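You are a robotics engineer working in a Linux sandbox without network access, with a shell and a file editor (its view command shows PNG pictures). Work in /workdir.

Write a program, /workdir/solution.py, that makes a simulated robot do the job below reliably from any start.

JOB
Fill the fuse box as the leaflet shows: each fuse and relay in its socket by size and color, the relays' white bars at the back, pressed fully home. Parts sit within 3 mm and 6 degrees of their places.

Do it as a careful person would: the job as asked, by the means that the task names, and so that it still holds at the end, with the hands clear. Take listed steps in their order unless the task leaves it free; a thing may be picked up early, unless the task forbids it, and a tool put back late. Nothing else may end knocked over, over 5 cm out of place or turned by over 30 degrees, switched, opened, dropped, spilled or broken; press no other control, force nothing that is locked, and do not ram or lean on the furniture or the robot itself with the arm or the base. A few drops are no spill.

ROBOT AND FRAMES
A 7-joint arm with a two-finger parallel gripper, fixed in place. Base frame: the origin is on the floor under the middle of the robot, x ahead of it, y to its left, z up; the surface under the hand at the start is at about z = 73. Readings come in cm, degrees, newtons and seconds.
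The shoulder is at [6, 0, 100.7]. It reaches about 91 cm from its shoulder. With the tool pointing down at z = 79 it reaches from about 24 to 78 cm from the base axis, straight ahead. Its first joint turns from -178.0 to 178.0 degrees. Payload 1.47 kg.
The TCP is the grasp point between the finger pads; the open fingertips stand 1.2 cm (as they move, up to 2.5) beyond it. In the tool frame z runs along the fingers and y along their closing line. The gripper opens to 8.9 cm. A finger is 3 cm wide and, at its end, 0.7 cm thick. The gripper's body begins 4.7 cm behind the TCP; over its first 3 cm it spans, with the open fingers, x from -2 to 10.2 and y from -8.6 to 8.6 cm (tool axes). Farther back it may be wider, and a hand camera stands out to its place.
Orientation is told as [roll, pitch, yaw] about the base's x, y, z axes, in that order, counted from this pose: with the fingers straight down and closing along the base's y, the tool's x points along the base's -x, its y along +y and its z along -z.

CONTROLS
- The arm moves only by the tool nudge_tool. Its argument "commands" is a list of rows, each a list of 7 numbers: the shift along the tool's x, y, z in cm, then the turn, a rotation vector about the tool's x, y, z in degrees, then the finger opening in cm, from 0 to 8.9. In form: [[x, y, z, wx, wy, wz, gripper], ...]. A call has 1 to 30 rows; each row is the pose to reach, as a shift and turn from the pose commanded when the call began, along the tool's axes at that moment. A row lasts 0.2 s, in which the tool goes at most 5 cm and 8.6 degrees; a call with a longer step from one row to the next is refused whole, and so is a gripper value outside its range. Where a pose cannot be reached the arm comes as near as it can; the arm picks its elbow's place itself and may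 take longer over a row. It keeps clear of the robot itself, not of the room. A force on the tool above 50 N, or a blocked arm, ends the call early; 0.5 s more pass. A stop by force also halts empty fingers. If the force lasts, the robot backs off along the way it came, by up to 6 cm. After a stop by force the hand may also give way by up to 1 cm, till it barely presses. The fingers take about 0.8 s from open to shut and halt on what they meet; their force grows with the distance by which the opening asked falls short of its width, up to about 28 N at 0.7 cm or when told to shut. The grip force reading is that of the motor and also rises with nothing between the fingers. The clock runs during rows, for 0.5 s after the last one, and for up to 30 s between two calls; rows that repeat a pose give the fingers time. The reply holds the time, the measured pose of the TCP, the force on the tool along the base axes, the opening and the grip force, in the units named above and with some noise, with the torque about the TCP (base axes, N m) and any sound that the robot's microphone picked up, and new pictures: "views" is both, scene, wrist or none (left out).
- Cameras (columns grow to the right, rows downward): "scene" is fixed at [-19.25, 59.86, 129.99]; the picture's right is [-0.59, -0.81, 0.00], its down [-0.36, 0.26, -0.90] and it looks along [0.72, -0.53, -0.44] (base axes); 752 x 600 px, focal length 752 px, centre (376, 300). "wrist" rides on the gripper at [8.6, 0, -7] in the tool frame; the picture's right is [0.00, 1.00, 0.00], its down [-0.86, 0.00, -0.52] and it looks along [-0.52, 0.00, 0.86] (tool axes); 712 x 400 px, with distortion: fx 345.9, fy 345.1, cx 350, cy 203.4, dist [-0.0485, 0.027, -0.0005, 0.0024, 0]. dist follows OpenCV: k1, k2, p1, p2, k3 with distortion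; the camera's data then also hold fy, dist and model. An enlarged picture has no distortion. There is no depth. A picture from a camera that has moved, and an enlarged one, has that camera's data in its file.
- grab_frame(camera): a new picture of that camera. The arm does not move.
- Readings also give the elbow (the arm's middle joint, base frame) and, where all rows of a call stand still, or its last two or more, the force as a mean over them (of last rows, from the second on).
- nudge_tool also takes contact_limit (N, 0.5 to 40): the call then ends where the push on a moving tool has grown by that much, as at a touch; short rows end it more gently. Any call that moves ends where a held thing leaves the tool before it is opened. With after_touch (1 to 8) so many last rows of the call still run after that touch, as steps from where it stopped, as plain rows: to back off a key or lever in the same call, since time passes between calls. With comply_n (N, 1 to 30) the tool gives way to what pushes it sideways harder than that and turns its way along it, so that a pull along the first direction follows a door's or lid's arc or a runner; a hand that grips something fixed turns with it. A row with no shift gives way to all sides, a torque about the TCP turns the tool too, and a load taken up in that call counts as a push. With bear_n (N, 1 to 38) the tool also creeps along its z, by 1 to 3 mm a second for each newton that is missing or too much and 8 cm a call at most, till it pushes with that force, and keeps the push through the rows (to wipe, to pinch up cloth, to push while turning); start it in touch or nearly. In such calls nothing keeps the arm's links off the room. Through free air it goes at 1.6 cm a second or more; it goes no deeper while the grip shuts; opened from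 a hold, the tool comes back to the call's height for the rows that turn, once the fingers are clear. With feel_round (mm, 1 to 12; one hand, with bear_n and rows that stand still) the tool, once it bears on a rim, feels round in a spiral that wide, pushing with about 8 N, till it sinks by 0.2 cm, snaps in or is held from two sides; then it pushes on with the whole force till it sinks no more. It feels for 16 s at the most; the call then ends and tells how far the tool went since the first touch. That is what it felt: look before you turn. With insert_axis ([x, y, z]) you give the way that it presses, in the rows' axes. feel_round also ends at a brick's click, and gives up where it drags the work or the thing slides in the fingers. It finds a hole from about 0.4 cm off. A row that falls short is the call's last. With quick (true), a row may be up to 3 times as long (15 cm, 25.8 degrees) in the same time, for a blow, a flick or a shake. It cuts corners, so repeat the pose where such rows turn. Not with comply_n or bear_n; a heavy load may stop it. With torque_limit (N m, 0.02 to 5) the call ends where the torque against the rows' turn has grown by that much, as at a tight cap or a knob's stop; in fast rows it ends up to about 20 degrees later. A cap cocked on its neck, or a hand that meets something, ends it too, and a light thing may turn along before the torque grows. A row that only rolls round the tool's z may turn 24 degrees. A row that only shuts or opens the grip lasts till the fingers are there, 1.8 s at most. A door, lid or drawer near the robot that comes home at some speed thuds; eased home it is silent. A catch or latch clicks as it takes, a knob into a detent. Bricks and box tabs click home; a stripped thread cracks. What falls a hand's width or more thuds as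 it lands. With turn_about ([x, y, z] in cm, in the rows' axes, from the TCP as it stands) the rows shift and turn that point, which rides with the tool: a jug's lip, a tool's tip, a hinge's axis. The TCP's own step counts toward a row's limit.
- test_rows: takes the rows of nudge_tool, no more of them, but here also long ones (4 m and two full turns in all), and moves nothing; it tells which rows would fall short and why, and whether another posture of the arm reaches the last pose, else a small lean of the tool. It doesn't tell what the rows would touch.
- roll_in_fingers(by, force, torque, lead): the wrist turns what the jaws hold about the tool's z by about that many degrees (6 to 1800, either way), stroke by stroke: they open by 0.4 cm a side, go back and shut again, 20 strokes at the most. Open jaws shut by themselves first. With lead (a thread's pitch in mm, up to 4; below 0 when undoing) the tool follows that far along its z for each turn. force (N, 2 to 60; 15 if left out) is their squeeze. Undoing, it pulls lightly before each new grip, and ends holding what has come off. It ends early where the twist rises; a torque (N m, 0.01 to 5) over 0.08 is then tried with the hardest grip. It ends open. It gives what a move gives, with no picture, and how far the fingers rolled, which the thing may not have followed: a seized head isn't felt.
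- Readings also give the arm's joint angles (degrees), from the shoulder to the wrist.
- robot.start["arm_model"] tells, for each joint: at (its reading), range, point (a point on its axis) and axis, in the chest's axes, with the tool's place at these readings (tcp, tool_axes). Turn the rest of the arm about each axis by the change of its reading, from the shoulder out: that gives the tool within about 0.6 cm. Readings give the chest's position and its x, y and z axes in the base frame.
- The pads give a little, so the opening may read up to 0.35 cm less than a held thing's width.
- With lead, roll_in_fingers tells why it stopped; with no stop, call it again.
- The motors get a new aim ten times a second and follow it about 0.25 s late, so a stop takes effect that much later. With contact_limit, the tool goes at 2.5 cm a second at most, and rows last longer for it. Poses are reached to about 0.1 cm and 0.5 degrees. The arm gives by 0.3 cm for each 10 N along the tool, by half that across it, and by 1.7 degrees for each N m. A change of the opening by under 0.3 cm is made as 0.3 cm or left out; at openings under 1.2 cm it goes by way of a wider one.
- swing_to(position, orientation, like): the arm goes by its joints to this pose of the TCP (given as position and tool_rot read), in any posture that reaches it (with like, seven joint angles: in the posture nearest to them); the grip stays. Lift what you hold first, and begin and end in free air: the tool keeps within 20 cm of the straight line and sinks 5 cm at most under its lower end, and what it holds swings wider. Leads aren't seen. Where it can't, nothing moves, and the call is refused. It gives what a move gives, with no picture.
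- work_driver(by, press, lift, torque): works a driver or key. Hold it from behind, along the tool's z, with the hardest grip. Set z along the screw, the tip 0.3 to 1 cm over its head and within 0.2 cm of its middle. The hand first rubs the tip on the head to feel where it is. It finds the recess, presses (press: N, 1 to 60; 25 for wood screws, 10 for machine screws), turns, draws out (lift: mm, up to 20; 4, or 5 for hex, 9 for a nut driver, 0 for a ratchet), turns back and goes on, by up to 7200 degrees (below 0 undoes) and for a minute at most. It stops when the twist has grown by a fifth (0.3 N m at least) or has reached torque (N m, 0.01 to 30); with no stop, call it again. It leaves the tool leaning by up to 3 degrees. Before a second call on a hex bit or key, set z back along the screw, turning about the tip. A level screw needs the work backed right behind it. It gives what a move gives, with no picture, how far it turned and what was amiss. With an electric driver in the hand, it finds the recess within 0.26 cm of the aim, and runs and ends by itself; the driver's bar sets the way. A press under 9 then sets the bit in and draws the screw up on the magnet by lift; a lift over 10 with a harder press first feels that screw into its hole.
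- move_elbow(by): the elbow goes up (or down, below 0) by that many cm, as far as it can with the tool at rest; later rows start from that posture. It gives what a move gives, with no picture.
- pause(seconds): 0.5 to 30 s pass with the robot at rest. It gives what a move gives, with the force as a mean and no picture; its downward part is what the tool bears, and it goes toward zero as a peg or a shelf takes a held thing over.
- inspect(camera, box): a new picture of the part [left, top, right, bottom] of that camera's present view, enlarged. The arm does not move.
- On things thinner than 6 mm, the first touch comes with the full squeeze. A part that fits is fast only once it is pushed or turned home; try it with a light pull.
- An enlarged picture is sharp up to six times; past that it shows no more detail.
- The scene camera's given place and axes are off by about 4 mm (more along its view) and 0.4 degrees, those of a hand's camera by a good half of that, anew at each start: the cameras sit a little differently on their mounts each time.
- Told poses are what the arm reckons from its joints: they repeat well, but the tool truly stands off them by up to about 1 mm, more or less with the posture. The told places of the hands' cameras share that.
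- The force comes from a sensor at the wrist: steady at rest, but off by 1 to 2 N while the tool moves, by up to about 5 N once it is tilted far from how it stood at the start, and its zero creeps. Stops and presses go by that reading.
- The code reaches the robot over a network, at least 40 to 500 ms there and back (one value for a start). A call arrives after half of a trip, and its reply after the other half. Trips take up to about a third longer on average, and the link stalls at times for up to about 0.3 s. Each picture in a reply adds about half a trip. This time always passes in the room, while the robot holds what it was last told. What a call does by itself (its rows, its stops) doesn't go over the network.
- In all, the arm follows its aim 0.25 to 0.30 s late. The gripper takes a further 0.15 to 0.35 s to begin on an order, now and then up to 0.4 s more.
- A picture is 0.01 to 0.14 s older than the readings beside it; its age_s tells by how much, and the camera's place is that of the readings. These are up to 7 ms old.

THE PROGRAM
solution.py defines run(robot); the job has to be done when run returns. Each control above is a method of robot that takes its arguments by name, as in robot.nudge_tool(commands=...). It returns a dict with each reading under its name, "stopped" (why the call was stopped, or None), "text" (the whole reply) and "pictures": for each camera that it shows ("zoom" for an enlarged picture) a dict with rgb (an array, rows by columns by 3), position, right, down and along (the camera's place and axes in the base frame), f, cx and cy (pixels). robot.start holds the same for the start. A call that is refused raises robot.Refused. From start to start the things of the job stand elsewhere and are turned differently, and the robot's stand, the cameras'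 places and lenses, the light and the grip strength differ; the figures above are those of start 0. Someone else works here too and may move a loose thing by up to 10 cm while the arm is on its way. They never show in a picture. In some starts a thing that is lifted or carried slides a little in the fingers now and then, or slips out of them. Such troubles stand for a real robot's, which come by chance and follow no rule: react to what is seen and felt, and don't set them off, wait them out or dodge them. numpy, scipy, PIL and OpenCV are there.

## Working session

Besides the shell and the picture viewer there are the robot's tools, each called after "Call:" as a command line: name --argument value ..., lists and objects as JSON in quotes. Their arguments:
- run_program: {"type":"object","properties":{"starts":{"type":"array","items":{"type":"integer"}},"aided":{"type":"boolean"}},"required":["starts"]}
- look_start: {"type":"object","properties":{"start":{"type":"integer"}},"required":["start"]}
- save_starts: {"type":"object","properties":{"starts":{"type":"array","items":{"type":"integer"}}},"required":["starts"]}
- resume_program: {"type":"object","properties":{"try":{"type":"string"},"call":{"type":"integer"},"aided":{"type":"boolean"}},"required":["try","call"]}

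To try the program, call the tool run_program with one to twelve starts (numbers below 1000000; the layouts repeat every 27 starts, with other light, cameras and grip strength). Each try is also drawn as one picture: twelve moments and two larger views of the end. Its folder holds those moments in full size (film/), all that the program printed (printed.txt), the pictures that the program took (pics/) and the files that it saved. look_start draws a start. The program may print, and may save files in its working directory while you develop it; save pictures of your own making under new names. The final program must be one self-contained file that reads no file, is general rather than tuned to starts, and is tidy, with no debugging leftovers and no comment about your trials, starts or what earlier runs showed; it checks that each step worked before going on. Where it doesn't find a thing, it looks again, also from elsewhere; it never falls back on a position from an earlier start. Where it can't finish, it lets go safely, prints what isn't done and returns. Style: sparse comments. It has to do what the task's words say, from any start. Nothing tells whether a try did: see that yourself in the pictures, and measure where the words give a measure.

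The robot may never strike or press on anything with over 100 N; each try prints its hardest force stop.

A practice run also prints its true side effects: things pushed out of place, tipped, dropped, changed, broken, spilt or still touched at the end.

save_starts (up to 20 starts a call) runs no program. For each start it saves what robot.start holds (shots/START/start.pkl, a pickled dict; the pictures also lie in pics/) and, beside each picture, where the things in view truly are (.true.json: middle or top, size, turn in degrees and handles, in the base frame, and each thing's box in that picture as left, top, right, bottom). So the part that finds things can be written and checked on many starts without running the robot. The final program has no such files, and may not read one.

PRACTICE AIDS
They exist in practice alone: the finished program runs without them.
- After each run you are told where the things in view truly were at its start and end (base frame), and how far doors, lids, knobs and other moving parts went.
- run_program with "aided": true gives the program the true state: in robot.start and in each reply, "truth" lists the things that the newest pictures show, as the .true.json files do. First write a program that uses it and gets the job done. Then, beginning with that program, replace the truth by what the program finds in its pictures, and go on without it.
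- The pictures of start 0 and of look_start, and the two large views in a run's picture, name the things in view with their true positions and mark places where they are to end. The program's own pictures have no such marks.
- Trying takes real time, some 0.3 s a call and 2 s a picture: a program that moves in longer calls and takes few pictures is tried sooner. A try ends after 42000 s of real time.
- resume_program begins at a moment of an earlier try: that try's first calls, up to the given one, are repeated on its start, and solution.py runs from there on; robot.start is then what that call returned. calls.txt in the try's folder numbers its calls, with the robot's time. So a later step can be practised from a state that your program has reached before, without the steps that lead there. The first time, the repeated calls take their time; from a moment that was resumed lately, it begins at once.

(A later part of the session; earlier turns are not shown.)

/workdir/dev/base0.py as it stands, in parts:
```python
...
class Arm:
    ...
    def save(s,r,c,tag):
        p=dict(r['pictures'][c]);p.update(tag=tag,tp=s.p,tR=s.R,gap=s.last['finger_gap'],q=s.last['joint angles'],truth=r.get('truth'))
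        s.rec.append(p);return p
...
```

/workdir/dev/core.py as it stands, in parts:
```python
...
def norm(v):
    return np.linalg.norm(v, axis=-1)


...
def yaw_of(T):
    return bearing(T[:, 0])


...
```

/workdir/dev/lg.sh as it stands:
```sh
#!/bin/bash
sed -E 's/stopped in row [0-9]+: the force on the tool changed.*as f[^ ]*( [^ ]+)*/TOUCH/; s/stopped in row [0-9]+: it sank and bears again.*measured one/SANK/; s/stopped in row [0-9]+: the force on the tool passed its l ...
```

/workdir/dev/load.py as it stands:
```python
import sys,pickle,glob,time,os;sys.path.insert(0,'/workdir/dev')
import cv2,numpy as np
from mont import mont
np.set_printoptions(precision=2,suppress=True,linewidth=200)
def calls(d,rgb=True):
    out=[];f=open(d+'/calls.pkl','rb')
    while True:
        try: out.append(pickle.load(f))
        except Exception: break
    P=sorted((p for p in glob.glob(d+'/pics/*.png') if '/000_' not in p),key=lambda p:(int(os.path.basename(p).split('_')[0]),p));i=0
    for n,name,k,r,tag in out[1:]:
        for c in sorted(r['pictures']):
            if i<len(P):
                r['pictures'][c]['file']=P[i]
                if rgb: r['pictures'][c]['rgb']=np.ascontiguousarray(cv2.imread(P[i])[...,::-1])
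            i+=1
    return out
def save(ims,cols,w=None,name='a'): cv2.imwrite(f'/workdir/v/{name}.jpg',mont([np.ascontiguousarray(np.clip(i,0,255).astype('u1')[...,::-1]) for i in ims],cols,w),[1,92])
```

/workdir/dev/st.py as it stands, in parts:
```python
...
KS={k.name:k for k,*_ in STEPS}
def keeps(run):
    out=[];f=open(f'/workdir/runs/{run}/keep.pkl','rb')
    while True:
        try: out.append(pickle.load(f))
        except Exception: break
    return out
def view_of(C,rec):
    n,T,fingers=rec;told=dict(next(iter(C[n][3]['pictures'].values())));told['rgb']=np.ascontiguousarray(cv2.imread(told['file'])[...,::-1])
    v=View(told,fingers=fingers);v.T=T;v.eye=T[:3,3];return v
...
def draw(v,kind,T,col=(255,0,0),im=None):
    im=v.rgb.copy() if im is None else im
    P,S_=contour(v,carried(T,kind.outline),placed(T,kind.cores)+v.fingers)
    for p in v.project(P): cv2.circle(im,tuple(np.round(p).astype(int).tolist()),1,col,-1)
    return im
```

Call:
run_program --starts '[45,27,29,30,31,32,34,37]' --aided true

```text
start 45: the program ran to its end; ended at 2490 s after 1451 calls; force stops 3, the hardest at 50 N; side effects: none; picture: runs/025_start45/film.png
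truly, at the start (base frame, cm): black large relay middle [62.1, -42.0, 75.5], turned -179.0 degrees; grey large relay middle [67.7, -39.0, 75.5], turned 91.0 degrees; grey large relay middle [68.5, 28.5, 75.5], turned 180.0 degrees; black large relay middle [90.0, 17.7, 74.4], turned -95.0 degrees; blue small relay middle [76.4, -17.7, 73.8], turned 42.0 degrees; black small relay middle [60.5, 28.2, 75.6], turned 0.0 degrees; blue small relay middle [82.3, -31.3, 73.8], turned 157.0 degrees; black small relay middle [83.0, 30.7, 73.8], turned -111.0 degrees; pink cartridge fuse middle [84.6, -17.0, 73.6], turned -48.0 degrees; green cartridge fuse middle [80.6, 36.5, 73.6], turned 111.0 degrees; red cartridge fuse middle [49.0, 25.1, 73.6], turned 111.0 degrees; pink cartridge fuse middle [65.6, 47.1, 73.6], turned 79.0 degrees; yellow cartridge fuse middle [56.6, 14.2, 73.6], turned 132.0 degrees; green cartridge fuse middle [68.5, 22.7, 75.3], turned -90.0 degrees; orange maxi fuse middle [62.1, -36.2, 75.3], turned -89.0 degrees; yellow maxi fuse middle [66.6, -20.3, 73.4], turned -179.0 degrees
truly, at the end (base frame, cm): black large relay middle [75.7, 7.8, 78.0], turned 180.0 degrees; grey large relay middle [75.7, -2.6, 78.0], turned -179.0 degrees; grey large relay middle [75.7, 2.6, 78.0], turned -180.0 degrees; black large relay middle [75.7, -7.8, 78.0], turned 179.0 degrees; blue small relay middle [71.5, -2.6, 78.0], turned 180.0 degrees; black small relay middle [71.5, 2.6, 78.0], turned -180.0 degrees; blue small relay middle [71.5, 7.8, 78.0], turned -180.0 degrees; black small relay middle [71.5, -7.8, 78.0], turned 180.0 degrees; pink cartridge fuse middle [67.7, 8.5, 77.8], turned 0.0 degrees; green cartridge fuse middle [67.7, -8.5, 77.8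], turned 180.0 degrees; red cartridge fuse middle [67.7, 1.7, 77.8], turned 180.0 degrees; pink cartridge fuse middle [67.7, -1.7, 77.8], turned 180.0 degrees; yellow cartridge fuse middle [67.7, -5.1, 77.8], turned 180.0 degrees; green cartridge fuse middle [67.7, 5.1, 77.8], turned 0.0 degrees; orange maxi fuse middle [63.5, -5.1, 77.7], turned 180.0 degrees; yellow maxi fuse middle [63.5, -8.5, 77.7], turned 180.0 degrees
small relay 2 (black): the part was wedged in its tray
small relay 3 (blue): the way is not clear
maxi fuse 3 (blue): the part is no longer where it was
Every socket is filled.

start 27: the program ran to its end; ended at 2476 s after 1398 calls; force stops 0; side effects: none; picture: runs/025_start27/film.png
truly, at the start (base frame, cm): black large relay middle [48.9, -42.5, 74.4], turned 113.0 degrees; grey large relay middle [58.5, -34.3, 75.5], turned 90.0 degrees; grey large relay middle [58.5, 28.5, 75.5], turned 180.0 degrees; black large relay middle [64.1, 22.7, 75.5], turned 180.0 degrees; blue small relay middle [71.8, -21.5, 73.8], turned -83.0 degrees; black small relay middle [41.8, 31.8, 73.8], turned -17.0 degrees; blue small relay middle [79.3, -37.1, 73.8], turned 56.0 degrees; black small relay middle [64.1, 28.5, 75.5], turned 90.0 degrees; pink cartridge fuse middle [78.6, -25.1, 73.6], turned 94.0 degrees; green cartridge fuse middle [68.4, 40.5, 73.6], turned 155.0 degrees; red cartridge fuse middle [55.1, 45.6, 73.6], turned 69.0 degrees; pink cartridge fuse middle [63.6, 42.2, 73.6], turned 50.0 degrees; yellow cartridge fuse middle [39.0, 4.9, 73.6], turned 91.0 degrees; green cartridge fuse middle [62.6, 15.7, 73.6], turned -74.0 degrees; orange maxi fuse middle [48.3, -30.7, 73.4], turned 165.0 degrees;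 yellow maxi fuse middle [58.5, -22.7, 75.3], turned -90.0 degrees
truly, at the end (base frame, cm): black large relay middle [65.7, -7.8, 78.0], turned 179.0 degrees; grey large relay middle [65.7, 2.6, 78.0], turned -180.0 degrees; grey large relay middle [65.7, -2.6, 78.0], turned -180.0 degrees; black large relay middle [65.7, 7.8, 78.0], turned -180.0 degrees; blue small relay middle [61.5, -2.6, 78.0], turned -179.0 degrees; black small relay middle [61.5, -7.8, 78.0], turned 180.0 degrees; blue small relay middle [61.5, 7.8, 78.0], turned 179.0 degrees; black small relay middle [61.5, 2.6, 78.0], turned 179.0 degrees; pink cartridge fuse middle [57.7, -1.7, 77.8], turned 180.0 degrees; green cartridge fuse middle [57.7, 5.1, 77.8], turned -180.0 degrees; red cartridge fuse middle [57.7, 1.7, 77.8], turned -179.0 degrees; pink cartridge fuse middle [57.7, 8.5, 77.7], turned 0.0 degrees; yellow cartridge fuse middle [57.7, -5.1, 77.8], turned 179.0 degrees; green cartridge fuse middle [57.7, -8.5, 77.8], turned 179.0 degrees; orange maxi fuse middle [53.5, -5.1, 77.7], turned 180.0 degrees; yellow maxi fuse middle [53.5, 5.1, 77.7], turned 180.0 degrees
small relay 2 (black): the blades did not find the socket
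small relay 3 (blue): the part slipped out of the fingers
Every socket is filled.

start 29: the program ran to its end; ended at 2053 s after 1133 calls; force stops 1, the hardest at 50 N; side effects: none; picture: runs/025_start29/film.png
truly, at the start (base frame, cm): black large relay middle [45.2, -40.8, 75.5], turned -179.0 degrees; grey large relay middle [50.8, -37.8, 75.5], turned 91.0 degrees; grey large relay middle [58.5, 28.5, 75.5], turned 180.0 degrees; black large relay middle [64.1, 22.7, 75.5], turned 180.0 degrees; blue small relay middle [79.1, -18.1, 73.8], turned 4.0 degrees; black small relay middle [41.3, 20.4, 73.8], turned 27.0 degrees; blue small relay middle [75.4, -25.2, 73.8], turned -149.0 degrees; black small relay middle [75.1, 33.3, 73.8], turned 162.0 degrees; pink cartridge fuse middle [63.6, -33.1, 73.6], turned 133.0 degrees; green cartridge fuse middle [55.3, 44.7, 73.6], turned -163.0 degrees; red cartridge fuse middle [44.1, 37.9, 73.6], turned 151.0 degrees; pink cartridge fuse middle [58.5, 34.3, 75.3], turned 90.0 degrees; yellow cartridge fuse middle [52.7, 14.1, 74.1], turned 12.0 degrees; green cartridge fuse middle [58.5, 22.7, 75.3], turned -90.0 degrees; orange maxi fuse middle [45.1, -35.0, 75.3], turned -89.0 degrees; yellow maxi fuse middle [59.9, -15.6, 73.7], turned -112.0 degrees
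truly, at the end (base frame, cm): black large relay middle [65.7, -7.8, 78.0], turned -180.0 degrees; grey large relay middle [65.7, -2.6, 78.0], turned 180.0 degrees; grey large relay middle [65.7, 2.6, 78.0], turned 180.0 degrees; black large relay middle [65.7, 7.8, 78.0], turned 180.0 degrees; blue small relay middle [61.5, 7.8, 78.0], turned -180.0 degrees; black small relay middle [61.5, -7.8, 78.0], turned -179.0 degrees; blue small relay middle [61.5, -2.6, 78.0], turned 179.0 degrees; black small relay middle [61.5, 2.6, 78.0], turned 180.0 degrees; pink cartridge fuse middle [57.7, -1.7, 77.8], turned 180.0 degrees; green cartridge fuse middle [57.7, -8.5, 77.8], turned -180.0 degrees; red cartridge fuse middle [57.7, 1.7, 77.8], turned 180.0 degrees; pink cartridge fuse middle [57.7, 8.5, 77.8], turned 179.0 degrees; yellow cartridge fuse middle [57.7, -5.1, 77.8], turned -179.0 degrees; green cartridge fuse middle [57.7, 5.1, 77.8], turned 0.0 degrees; orange maxi fuse middle [53.5, -5.1, 77.7], turned 0.0 degrees; yellow maxi fuse middle [53.5, -8.5, 77.7], turned 180.0 degrees
Every socket is filled.

start 30: the program ran to its end; ended at 2028 s after 1203 calls; force stops 2, the hardest at 50 N; side effects: none; picture: runs/025_start30/film.png
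truly, at the start (base frame, cm): black large relay middle [45.6, -41.0, 74.4], turned -175.0 degrees; grey large relay middle [54.2, -47.5, 74.4], turned -6.0 degrees; grey large relay middle [64.0, 22.1, 75.5], turned -179.0 degrees; black large relay middle [69.8, 16.5, 75.5], turned -179.0 degrees; blue small relay middle [69.1, -27.7, 75.5], turned 180.0 degrees; black small relay middle [48.1, 28.6, 73.8], turned 172.0 degrees; blue small relay middle [74.9, -50.4, 73.8], turned 43.0 degrees; black small relay middle [77.7, 24.7, 73.8], turned -115.0 degrees; pink cartridge fuse middle [74.8, -32.7, 73.6], turned -39.0 degrees; green cartridge fuse middle [67.0, 36.7, 73.6], turned 68.0 degrees; red cartridge fuse middle [47.2, 37.6, 73.6], turned -132.0 degrees; pink cartridge fuse middle [65.5, 45.3, 73.6], turned 103.0 degrees; yellow cartridge fuse middle [58.6, 13.3, 75.3], turned -89.0 degrees; green cartridge fuse middle [64.2, 16.3, 75.3], turned -89.0 degrees; orange maxi fuse middle [46.6, -29.4, 73.4], turned 40.0 degrees; yellow maxi fuse middle [63.5, -27.7, 75.3], turned -90.0 degrees
truly, at the end (base frame, cm): black large relay middle [70.7, -12.8, 78.0], turned 179.0 degrees; grey large relay middle [70.7, -7.6, 78.0], turned 180.0 degrees; grey large relay middle [70.7, -2.4, 78.0], turned 180.0 degrees; black large relay middle [70.7, 2.8, 78.0], turned 180.0 degrees; blue small relay middle [66.5, 2.8, 78.0], turned -180.0 degrees; black small relay middle [66.5, -12.8, 78.0], turned 180.0 degrees; blue small relay middle [66.5, -7.6, 78.0], turned 179.0 degrees; black small relay middle [66.5, -2.4, 78.0], turned 179.0 degrees; pink cartridge fuse middle [62.7, 3.5, 77.8], turned 0.0 degrees; green cartridge fuse middle [62.7, -13.5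, 77.8], turned -180.0 degrees; red cartridge fuse middle [62.7, -3.3, 77.8], turned 179.0 degrees; pink cartridge fuse middle [62.7, -6.7, 77.8], turned 179.0 degrees; yellow cartridge fuse middle [62.7, -10.1, 77.8], turned 0.0 degrees; green cartridge fuse middle [62.7, 0.1, 77.8], turned 0.0 degrees; orange maxi fuse middle [58.5, -10.1, 77.7], turned 180.0 degrees; yellow maxi fuse middle [58.5, -13.5, 77.7], turned 180.0 degrees
maxi fuse 3 (blue): the fingers did not close on the part
Every socket is filled.

start 31: the program ran to its end; ended at 2479 s after 1219 calls; force stops 5, the hardest at 50 N; side effects: none; picture: runs/025_start31/film.png
truly, at the start (base frame, cm): black large relay middle [41.5, -46.8, 74.4], turned 137.0 degrees; grey large relay middle [58.5, -34.3, 75.5], turned 90.0 degrees; grey large relay middle [58.5, 28.5, 75.5], turned 180.0 degrees; black large relay middle [68.0, 24.1, 74.4], turned -163.0 degrees; blue small relay middle [71.6, -25.1, 73.8], turned -171.0 degrees; black small relay middle [38.3, 16.5, 73.8], turned -142.0 degrees; blue small relay middle [72.6, -35.7, 73.8], turned 46.0 degrees; black small relay middle [73.8, 25.9, 73.8], turned 115.0 degrees; pink cartridge fuse middle [64.1, -28.5, 75.3], turned 180.0 degrees; green cartridge fuse middle [64.1, 34.3, 75.3], turned 90.0 degrees; red cartridge fuse middle [52.9, 37.2, 75.3], turned -90.0 degrees; pink cartridge fuse middle [58.5, 34.3, 75.3], turned 90.0 degrees; yellow cartridge fuse middle [39.8, 10.3, 73.6], turned -97.0 degrees; green cartridge fuse middle [57.6, 14.1, 74.1], turned 175.0 degrees; orange maxi fuse middle [43.5, -27.0, 73.4], turned 169.0 degrees; yellow maxi fuse middle [58.5, -22.7, 75.3], turned -90.0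 degrees
truly, at the end (base frame, cm): black large relay middle [65.7, 7.8, 78.0], turned 180.0 degrees; grey large relay middle [65.7, -2.6, 78.0], turned 180.0 degrees; grey large relay middle [65.7, 2.6, 78.0], turned 180.0 degrees; black large relay middle [65.7, -7.8, 78.0], turned -179.0 degrees; blue small relay middle [61.5, -2.6, 78.0], turned 180.0 degrees; black small relay middle [61.5, 2.6, 78.0], turned 180.0 degrees; blue small relay middle [61.5, 7.8, 78.0], turned 180.0 degrees; black small relay middle [61.5, -7.8, 78.0], turned -180.0 degrees; pink cartridge fuse middle [57.7, -1.7, 77.8], turned -179.0 degrees; green cartridge fuse middle [57.7, 5.1, 77.8], turned 180.0 degrees; red cartridge fuse middle [57.7, 1.7, 77.8], turned 180.0 degrees; pink cartridge fuse middle [57.7, 8.5, 77.8], turned -180.0 degrees; yellow cartridge fuse middle [57.7, -5.1, 77.8], turned -180.0 degrees; green cartridge fuse middle [57.7, -8.5, 77.7], turned 179.0 degrees; orange maxi fuse middle [53.5, -5.1, 77.7], turned 180.0 degrees; yellow maxi fuse middle [53.5, 5.1, 77.7], turned 180.0 degrees
small relay 3 (blue): the way is not clear
Every socket is filled.

start 32: the program ran to its end; ended at 2369 s after 1288 calls; force stops 2, the hardest at 50 N; side effects: none; picture: runs/025_start32/film.png
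truly, at the start (base frame, cm): black large relay middle [58.9, -49.2, 74.4], turned -134.0 degrees; grey large relay middle [63.5, -39.3, 75.5], turned 90.0 degrees; grey large relay middle [63.5, 23.5, 75.5], turned 180.0 degrees; black large relay middle [75.0, 17.9, 74.4], turned -87.0 degrees; blue small relay middle [73.5, -30.6, 73.8], turned 151.0 degrees; black small relay middle [57.9, 26.4, 75.5], turned 90.0 degrees; blue small relay middle [77.1, -37.3, 73.8], turned 151.0 degrees; black small relay middle [83.7, 18.0, 73.8], turned -86.0 degrees; pink cartridge fuse middle [69.1, -33.5, 75.3], turned 180.0 degrees; green cartridge fuse middle [83.7, 38.6, 73.6], turned -102.0 degrees; red cartridge fuse middle [44.3, 17.2, 73.6], turned 68.0 degrees; pink cartridge fuse middle [67.5, 42.9, 73.6], turned -33.0 degrees; yellow cartridge fuse middle [49.3, 7.7, 73.6], turned -123.0 degrees; green cartridge fuse middle [63.5, 17.7, 75.3], turned -90.0 degrees; orange maxi fuse middle [38.2, -27.3, 73.4], turned -63.0 degrees; yellow maxi fuse middle [59.9, -19.3, 73.8], turned -82.0 degrees
truly, at the end (base frame, cm): black large relay middle [70.7, 2.8, 78.0], turned -179.0 degrees; grey large relay middle [70.7, -7.6, 78.0], turned 180.0 degrees; grey large relay middle [70.7, -2.4, 78.0], turned 180.0 degrees; black large relay middle [70.7, -12.8, 78.0], turned -180.0 degrees; blue small relay middle [66.5, -7.6, 78.0], turned -180.0 degrees; black small relay middle [66.5, -2.4, 78.0], turned -180.0 degrees; blue small relay middle [66.5, 2.8, 78.0], turned -180.0 degrees; black small relay middle [66.5, -12.8, 78.0], turned 180.0 degrees; pink cartridge fuse middle [62.7, 3.5, 77.8], turned 180.0 degrees; green cartridge fuse middle [62.7, -13.5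, 77.8], turned -180.0 degrees; red cartridge fuse middle [62.7, -3.3, 77.7], turned 180.0 degrees; pink cartridge fuse middle [62.7, -6.7, 77.8], turned 180.0 degrees; yellow cartridge fuse middle [62.7, -10.1, 77.8], turned 180.0 degrees; green cartridge fuse middle [62.7, 0.1, 77.8], turned 0.0 degrees; orange maxi fuse middle [58.5, -10.1, 77.7], turned -180.0 degrees; yellow maxi fuse middle [58.5, -13.5, 77.7], turned 180.0 degrees
maxi fuse 6 (yellow): the fingers did not close on the part
maxi fuse 6 (yellow): the part slipped out of the fingers
Every socket is filled.

start 34: the program ran to its end; ended at 2120 s after 1091 calls; force stops 3, the hardest at 50 N; side effects: none; picture: runs/025_start34/film.png
truly, at the start (base frame, cm): black large relay middle [52.0, -32.2, 74.4], turned -118.0 degrees; grey large relay middle [72.3, -42.4, 74.4], turned 26.0 degrees; grey large relay middle [63.5, 28.5, 75.5], turned 180.0 degrees; black large relay middle [78.7, 17.7, 74.4], turned 40.0 degrees; blue small relay middle [79.4, -16.5, 73.8], turned -179.0 degrees; black small relay middle [45.3, 39.8, 73.8], turned 85.0 degrees; blue small relay middle [80.9, -32.9, 73.8], turned 137.0 degrees; black small relay middle [69.1, 28.5, 75.5], turned 90.0 degrees; pink cartridge fuse middle [84.9, -27.7, 73.6], turned -83.0 degrees; green cartridge fuse middle [77.7, 33.6, 73.6], turned 72.0 degrees; red cartridge fuse middle [72.0, 45.3, 73.6], turned -58.0 degrees; pink cartridge fuse middle [63.5, 34.3, 75.3], turned 90.0 degrees; yellow cartridge fuse middle [48.9, 7.4, 73.6], turned -21.0 degrees; green cartridge fuse middle [63.5, 22.7, 75.3], turned -90.0 degrees; orange maxi fuse middle [56.7, -29.8, 75.3], turned -86.0 degrees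; yellow maxi fuse middle [61.6, -20.7, 75.3], turned -86.0 degrees
truly, at the end (base frame, cm): black large relay middle [70.7, -7.8, 78.0], turned 180.0 degrees; grey large relay middle [70.7, -2.6, 78.0], turned -180.0 degrees; grey large relay middle [70.7, 2.6, 78.0], turned 180.0 degrees; black large relay middle [70.7, 7.8, 78.0], turned -179.0 degrees; blue small relay middle [66.5, -2.6, 78.0], turned -180.0 degrees; black small relay middle [66.5, -7.8, 78.0], turned 180.0 degrees; blue small relay middle [66.5, 7.8, 78.0], turned -180.0 degrees; black small relay middle [66.5, 2.6, 78.0], turned 179.0 degrees; pink cartridge fuse middle [62.7, -1.7, 77.7], turned 180.0 degrees; green cartridge fuse middle [62.7, -8.5, 77.8], turned 179.0 degrees; red cartridge fuse middle [62.7, 1.7, 77.7], turned -180.0 degrees; pink cartridge fuse middle [62.7, 8.5, 77.8], turned -180.0 degrees; yellow cartridge fuse middle [62.7, -5.1, 77.7], turned -180.0 degrees; green cartridge fuse middle [62.7, 5.1, 77.8], turned 0.0 degrees; orange maxi fuse middle [58.5, -5.1, 77.7], turned 180.0 degrees; yellow maxi fuse middle [58.5, 5.1, 77.7], turned 180.0 degrees
Every socket is filled.

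start 37: the program ran to its end; ended at 2311 s after 1121 calls; force stops 0; side effects: none; picture: runs/025_start37/film.png
truly, at the start (base frame, cm): black large relay middle [47.9, -42.6, 74.4], turned 4.0 degrees; grey large relay middle [47.8, -47.6, 74.4], turned 6.0 degrees; grey large relay middle [63.5, 23.5, 75.5], turned 180.0 degrees; black large relay middle [77.4, 10.8, 74.4], turned -123.0 degrees; blue small relay middle [75.8, -24.7, 73.8], turned -139.0 degrees; black small relay middle [40.1, 21.0, 73.8], turned 131.0 degrees; blue small relay middle [66.3, -45.7, 73.8], turned -89.0 degrees; black small relay middle [69.1, 23.5, 75.5], turned 90.0 degrees; pink cartridge fuse middle [76.4, -33.4, 73.6], turned 147.0 degrees; green cartridge fuse middle [73.7, 23.7, 73.6], turned -124.0 degrees; red cartridge fuse middle [58.0, 36.3, 73.6], turned 112.0 degrees; pink cartridge fuse middle [63.5, 29.3, 75.3], turned 90.0 degrees; yellow cartridge fuse middle [40.9, 1.0, 73.6], turned 120.0 degrees; green cartridge fuse middle [63.5, 17.7, 75.3], turned -90.0 degrees; orange maxi fuse middle [52.6, -37.1, 73.4], turned 154.0 degrees; yellow maxi fuse middle [63.5, -27.7, 75.3], turned -90.0 degrees
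truly, at the end (base frame, cm): black large relay middle [70.7, 2.8, 78.0], turned 179.0 degrees; grey large relay middle [70.7, -7.6, 78.0], turned 180.0 degrees; grey large relay middle [70.7, -2.4, 78.0], turned -180.0 degrees; black large relay middle [70.7, -12.8, 78.0], turned 180.0 degrees; blue small relay middle [66.5, -7.6, 78.0], turned -180.0 degrees; black small relay middle [66.5, -12.8, 78.0], turned -180.0 degrees; blue small relay middle [66.5, 2.8, 78.0], turned -180.0 degrees; black small relay middle [66.5, -2.4, 78.0], turned -179.0 degrees; pink cartridge fuse middle [62.7, -6.7, 77.8], turned 180.0 degrees; green cartridge fuse middle [62.7, -13.5, 77.8], turned 179.0 degrees; red cartridge fuse middle [62.7, -3.3, 77.7], turned 180.0 degrees; pink cartridge fuse middle [62.7, 3.5, 77.8], turned 180.0 degrees; yellow cartridge fuse middle [62.7, -10.1, 77.7], turned -180.0 degrees; green cartridge fuse middle [62.7, 0.1, 77.8], turned 0.0 degrees; orange maxi fuse middle [58.5, -10.1, 77.7], turned 180.0 degrees; yellow maxi fuse middle [58.5, 0.1, 77.7], turned 180.0 degrees
Every socket is filled.
```

```bash
cd /workdir; for s in 45 27 29 30 31 32 34 37; do echo == $s; dev/lg.sh 025_start$s 230 | grep -E "TROUBLE|SUPPR|CLOSE|END leaf|pry|drag |by line|differs" | sed 's/array//g'; echo snaps $(grep -c snap runs/025_start$s/log.txt); done
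```

```text
== 45
 pry 475 [60.54 28.2 76.19] 2.3 -1
TROUBLE 539 the part was wedged in its tray 
TROUBLE 662 the way is not clear 
 posture differs [ 30. -1. -0. 138. -26. 50. -133.] [ 7. -1. 23. 138. -26. 50. -133.]
TROUBLE 1186 the part is no longer where it was 
END leaflet [90.17 -9.99] -3.5 first [90.12 -9.64] -4.5 trays [([ 67.59, -33.05]), ([68.63, 28.77])] first [([68.63, 28.47]), ([ 67.59, -33.04])]
snaps 20
== 27
 posture differs [-35. 1. 22. 141. -53. 23. -15.] [-14. 1. 0. 141. -53. 22. -15.]
TROUBLE 464 the blades did not find the socket 
 posture differs [ -3. 22. -0. 105. 0. 54. -93.] [-29. 8. 5. 132. -1. 41. 36.]
TROUBLE 618 the part slipped out of the fingers 
END leaflet [77.75 8.44] 13.0 first [77.75 8.68] 11.0 trays [([ 58.38, -28.48]), ([58.39, 28.51])] first [([58.39, 28.5 ]), ([ 58.67, -28.5 ])]
snaps 20
== 29
END leaflet [83.1 6.88] -2.1 first [83.6 6.31] -1.7 trays [([58.35, 28.55]), ([ 50.65, -31.74])] first [([58.35, 28.55]), ([ 50.68, -31.7 ])]
snaps 20
== 30
TROUBLE 897 the fingers did not close on the part 
END leaflet [ 83.79 -11.66] 14.6 first [ 83.96 -11.56] 14.0 trays [([63.99, 22.01]), ([ 63.32, -33.52])] first [([ 63.32, -33.52]), ([64. , 22.21])]
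snaps 20
== 31
TROUBLE 507 the way is not clear 
END leaflet [79.77 -1.97] -6.7 first [79.84 -1.8 ] -6.9 trays [([58.46, 28.49]), ([ 58.4 , -28.46])] first [([58.6 , 28.51]), ([ 58.4 , -28.49])]
snaps 20
== 32
TROUBLE 1048 the fingers did not close on the part 
TROUBLE 1149 the part slipped out of the fingers 
 posture differs [-20. -1. -0. 131. 24. 23. -40.] [ 6. -0. -25. 131. 24. 24. -39.]
END leaflet [80.1 -8.69] -7.6 first [80.2 -8.74] -7.6 trays [([63.44, 23.46]), ([ 63.39, -33.52])] first [([63.44, 23.46]), ([ 63.39, -33.55])]
snaps 20
== 34
 posture differs [-11. 75. -5. 24. -26. 69. -6.] [ -5. 74. -26. 31. -5. 64. -10.]
END leaflet [83.95 6.6 ] -0.3 first [84.62 6.63] -0.8 trays [([ 62.1 , -26.42]), ([63.44, 28.52])] first [([63.71, 28.49]), ([ 61.99, -26.5 ])]
snaps 20
== 37
END leaflet [85.46 -9.35] -4.6 first [85.15 -9.36] -3.1 trays [([63.33, 23.53]), ([ 63.42, -33.44])] first [([ 63.43, -33.47]), ([63.31, 23.53])]
snaps 20
```

```bash
cd /workdir && t(){ echo == $1 $2; dev/lg.sh 025_start$1 140 | grep -v settle | grep -B$3 -A$4 "TROUBLE $2"; }; t 45 662 8 3; t 31 507 7 3; t 27 464 22 2; t 30 897 4 5; t 32 1048 4 4; t 45 1186 2 5
```

```text
== 45 662
 press 648 [0.14 0.01 0.49] [-3.1 0. 13.9] None
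 press 649 [ 0.11 -0.02 0.42] [-2.6 0.9 21.2] None
 press 650 [ 0.14 -0.01 -0.04] [-4.1 0.4 28.9] snap None
SOCKET small relay 3 (blue) call 651 time (1469, 223, 999)
 pick 651 blue small relay [ 76.73 -18.15 73.74] cost 2.7 width 2.3 open 3.5 skew 0 lean 5 -> 5
 hover [0.02 0.01 0. ] 0.4 0.97 13.7
 gap 2.28 [-0.7 0.6 1.1]
 load 0.7
TROUBLE 662 the way is not clear 
 held [-0.01 0.01 0.03] [-0.14 -0.57 -0.48] 0.93 10.4 
 seen [45.01 10.03 73.64] 3 blue small relay [44.95 10.02 73.75] [-0. -1. -0.01] 0.93 47
leaflet 1.2809670607088917 [90.25 -9.77 72.96] -4.0348201332231595
== 31 507
 press 493 [0.06 0.06 0.39] [-3.2 0. 13.9] None
 press 494 [ 0.08 0.04 -0.01] [-4.7 -0.4 22.4] snap None
SOCKET small relay 3 (blue) call 495 time (1237, 164, 926)
 pick 495 blue small relay [ 71.52 -24.57 73.76] cost 5.4 width 2.3 open 3.5 skew 0 lean 50 -> 40
 hover [ 0.02 -0.05 0. ] 0.2 0.89 14.9
 gap 2.28 [-0.2 0.5 0. ]
 load -0.1
TROUBLE 507 the way is not clear 
 held [-0.03 0.02 0.04] [ 0.11 -0.32 -0.91] 0.95 12.5 
 seen [39.53 23.48 74.39] 3 blue small relay [39.34 23.55 73.78] [ 0.01 -1. -0.01] 0.91 46
leaflet 1.3287166347616517 [79.93 -1.84 72.98] -6.844994803736196
== 27 464
 press 420 [ 0.05 0.04 -0.03] [-2. 0. 29.1] snap None
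SOCKET small relay 2 (black) call 421 time (992, 170, 926)
 pick 421 black small relay [64.11 28.5 76.09] cost 1.5 width 1.6 open 2.8 skew 0 lean 1 -> 0
 hover [ 0. -0.03 -0.02] 0.8 0.95 10.1
 gap 1.57 [-0.3 0. -0.4]
 load 0.0
 box error [-0.01 0. 0.01] 9 0.003
 held [-0.05 0.01 0. ] [-0.79 -0.11 0.3 ] 0.81 9.1 
 held [0. 0.01 0.03] [-0.29 0.17 0.33] 0.89 9.2 
 over 441 [ 0.01 -0.01 0.12] [0.33 0.31 0.06] [-0.5 0.2 -0.7] None 
 down 442 [ 0.05 -0.02 -0.04] [0.33 0.31 0.06] [-0.6 0.5 0.4] TOUCH 
 felt 443 [ 0.42 0.2 -0.08] [ 0.42 -0.1 -0.64] [-2. 2.2 7.3] None 
 held [-0.01 -0.01 -0.01] [ 0.02 0.77 -0.13] 0.87 9.3 
 held [-0.02 0.01 0.02] [ 0.33 0.14 -0.19] 0.89 9.1 
 over 450 [-0.02 0. 0.21] [-0.24 0.02 0.12] [ 0. 0.6 -0.6] None 
 down 451 [ 0.03 -0.01 -0.07] [-0.24 0.02 0.12] [-0.5 0.5 0. ] TOUCH 
 felt 452 [-0.67 -0.41 -0.07] [-0.64 -0.48 1.51] [ 0.7 -1.9 8.1] None 
 held [-0. -0.01 0.02] [-0.34 0.34 0.25] 0.83 9.3 
 held [ 0. -0.01 0.01] [ 0.06 0.06 -0.05] 0.89 9.3 
 over 461 [-0.03 -0.02 0.11] [ 0.08 0.32 -0.07] [-0.3 0. -0.6] None 
 down 462 [ 0.01 -0.01 -0.07] [ 0.08 0.32 -0.07] [-0.2 0.1 -0.1] TOUCH 
 felt 463 [-0.09 -0.04 -0.07] [-0.13 -0.78 -0.27] [-0.1 0.1 0.3] SANK 
TROUBLE 464 the blades did not find the socket 
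 held [ 0. 0.02 -0.01] [ 0.37 0.41 -0.32] 0.81 9.1 
 seen [ 39.42 -21.53 75.44] 3 black small relay [ 39.43 -21.58 75.42] [0.01 0. 1. ] 0.93 35
== 30 897
SOCKET maxi fuse 3 (blue) call 889 time (1825, 205, 926)
 pick 889 blue maxi fuse [54.55 21.43 73.52] cost 5.5 width 3.4 open 4.6 skew 0 lean 2 -> 0
 hover [-0. 0.02 -0.02] 1.3 0.91 12.8
 gap 2.21 [-0.7 1.2 3.6]
TROUBLE 897 the fingers did not close on the part 
leaflet 1.3347119133531984 [ 84.35 -11.83 73.01] 13.988627477861133
 survey 946 3 3 4 [array([ 63.33, -33.5 ]), array([63.97, 22.13])]
 seen [54.27 20.24 73.81] 3 blue maxi fuse [54.5 20.36 73.49] [ 0.01 1. -0.01] 0.91 44
SOCKET maxi fuse 3 (blue) call 955 time (1950, 230, 1033)
 pick 955 blue maxi fuse [54.5 20.36 73.49] cost 6.2 width 3.4 open 4.6 skew 0 lean 1 -> 0
== 32 1048
SOCKET maxi fuse 6 (yellow) call 1039 time (2285, 294, 926)
 pick 1039 yellow maxi fuse [ 59.29 -19.38 73.92] cost 5.4 width 3.4 open 4.6 skew 0 lean 15 -> 0
 hover [ 0.02 -0.02 -0.01] 0.5 0.96 16.9
 gap 2.2 [-1.6 0.8 1.5]
TROUBLE 1048 the fingers did not close on the part 
leaflet 1.4331492290541745 [80.16 -8.7 73.09] -7.54016810355247
 survey 1100 0 0 9 [array([63.44, 23.46]), array([ 63.39, -33.52])]
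 seen [ 60.27 -20.54 73.89] 3 yellow maxi fuse [ 60.16 -19.47 73.9 ] [-0.23 0.97 -0.04] 0.94 46
SOCKET maxi fuse 6 (yellow) call 1112 time (2410, 320, 1035)
== 45 1186
 pick 1181 blue maxi fuse [62.88 25.55 75.89] cost 1.5 width 0.9 open 2.1 skew 0 lean 0 -> 0
 hover [ 0.07 0.05 -0.04] 0.9 0.19 11.7
TROUBLE 1186 the part is no longer where it was 
leaflet 1.293058293045667 [90.34 -9.78 72.96] -4.291914656595622
 survey 1230 3 3 13 [array([68.36, 28.85]), array([ 67.59, -33.01])]
 seen [62.98 25.72 75.56] 3 blue maxi fuse [62.96 25.98 75.88] [-0. 0. 1.] 0.95 33
SOCKET maxi fuse 3 (blue) call 1239 time (2578, 336, 1038)
 pick 1239 blue maxi fuse [62.96 25.98 75.88] cost 2.3 width 0.9 open 2.1 skew 0 lean 0 -> 0
```

```bash
cd /workdir/dev && cat > t31.py <<'E'
from st import *
run='025_start27'
C=calls('/workdir/runs/'+run,False);K=keeps(run)
ims=[]
for what,recs,kn,T,share,length,col,extra in K:
    if what=='seen' and np.linalg.norm(T[:2,3]-(64.1,28.5))<1 or what=='held' and 436<recs[0][0]<441:
        print(what,recs[0][0],yaw_of(T),share,length)
        for r in recs: v=view_of(C,r);ims.append(draw(v,KS[kn],T))
save(ims,2,640)
E
python t31.py
```

```text
seen 90 90.51545472241501 0.917630191392835 31.50895913351781
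```

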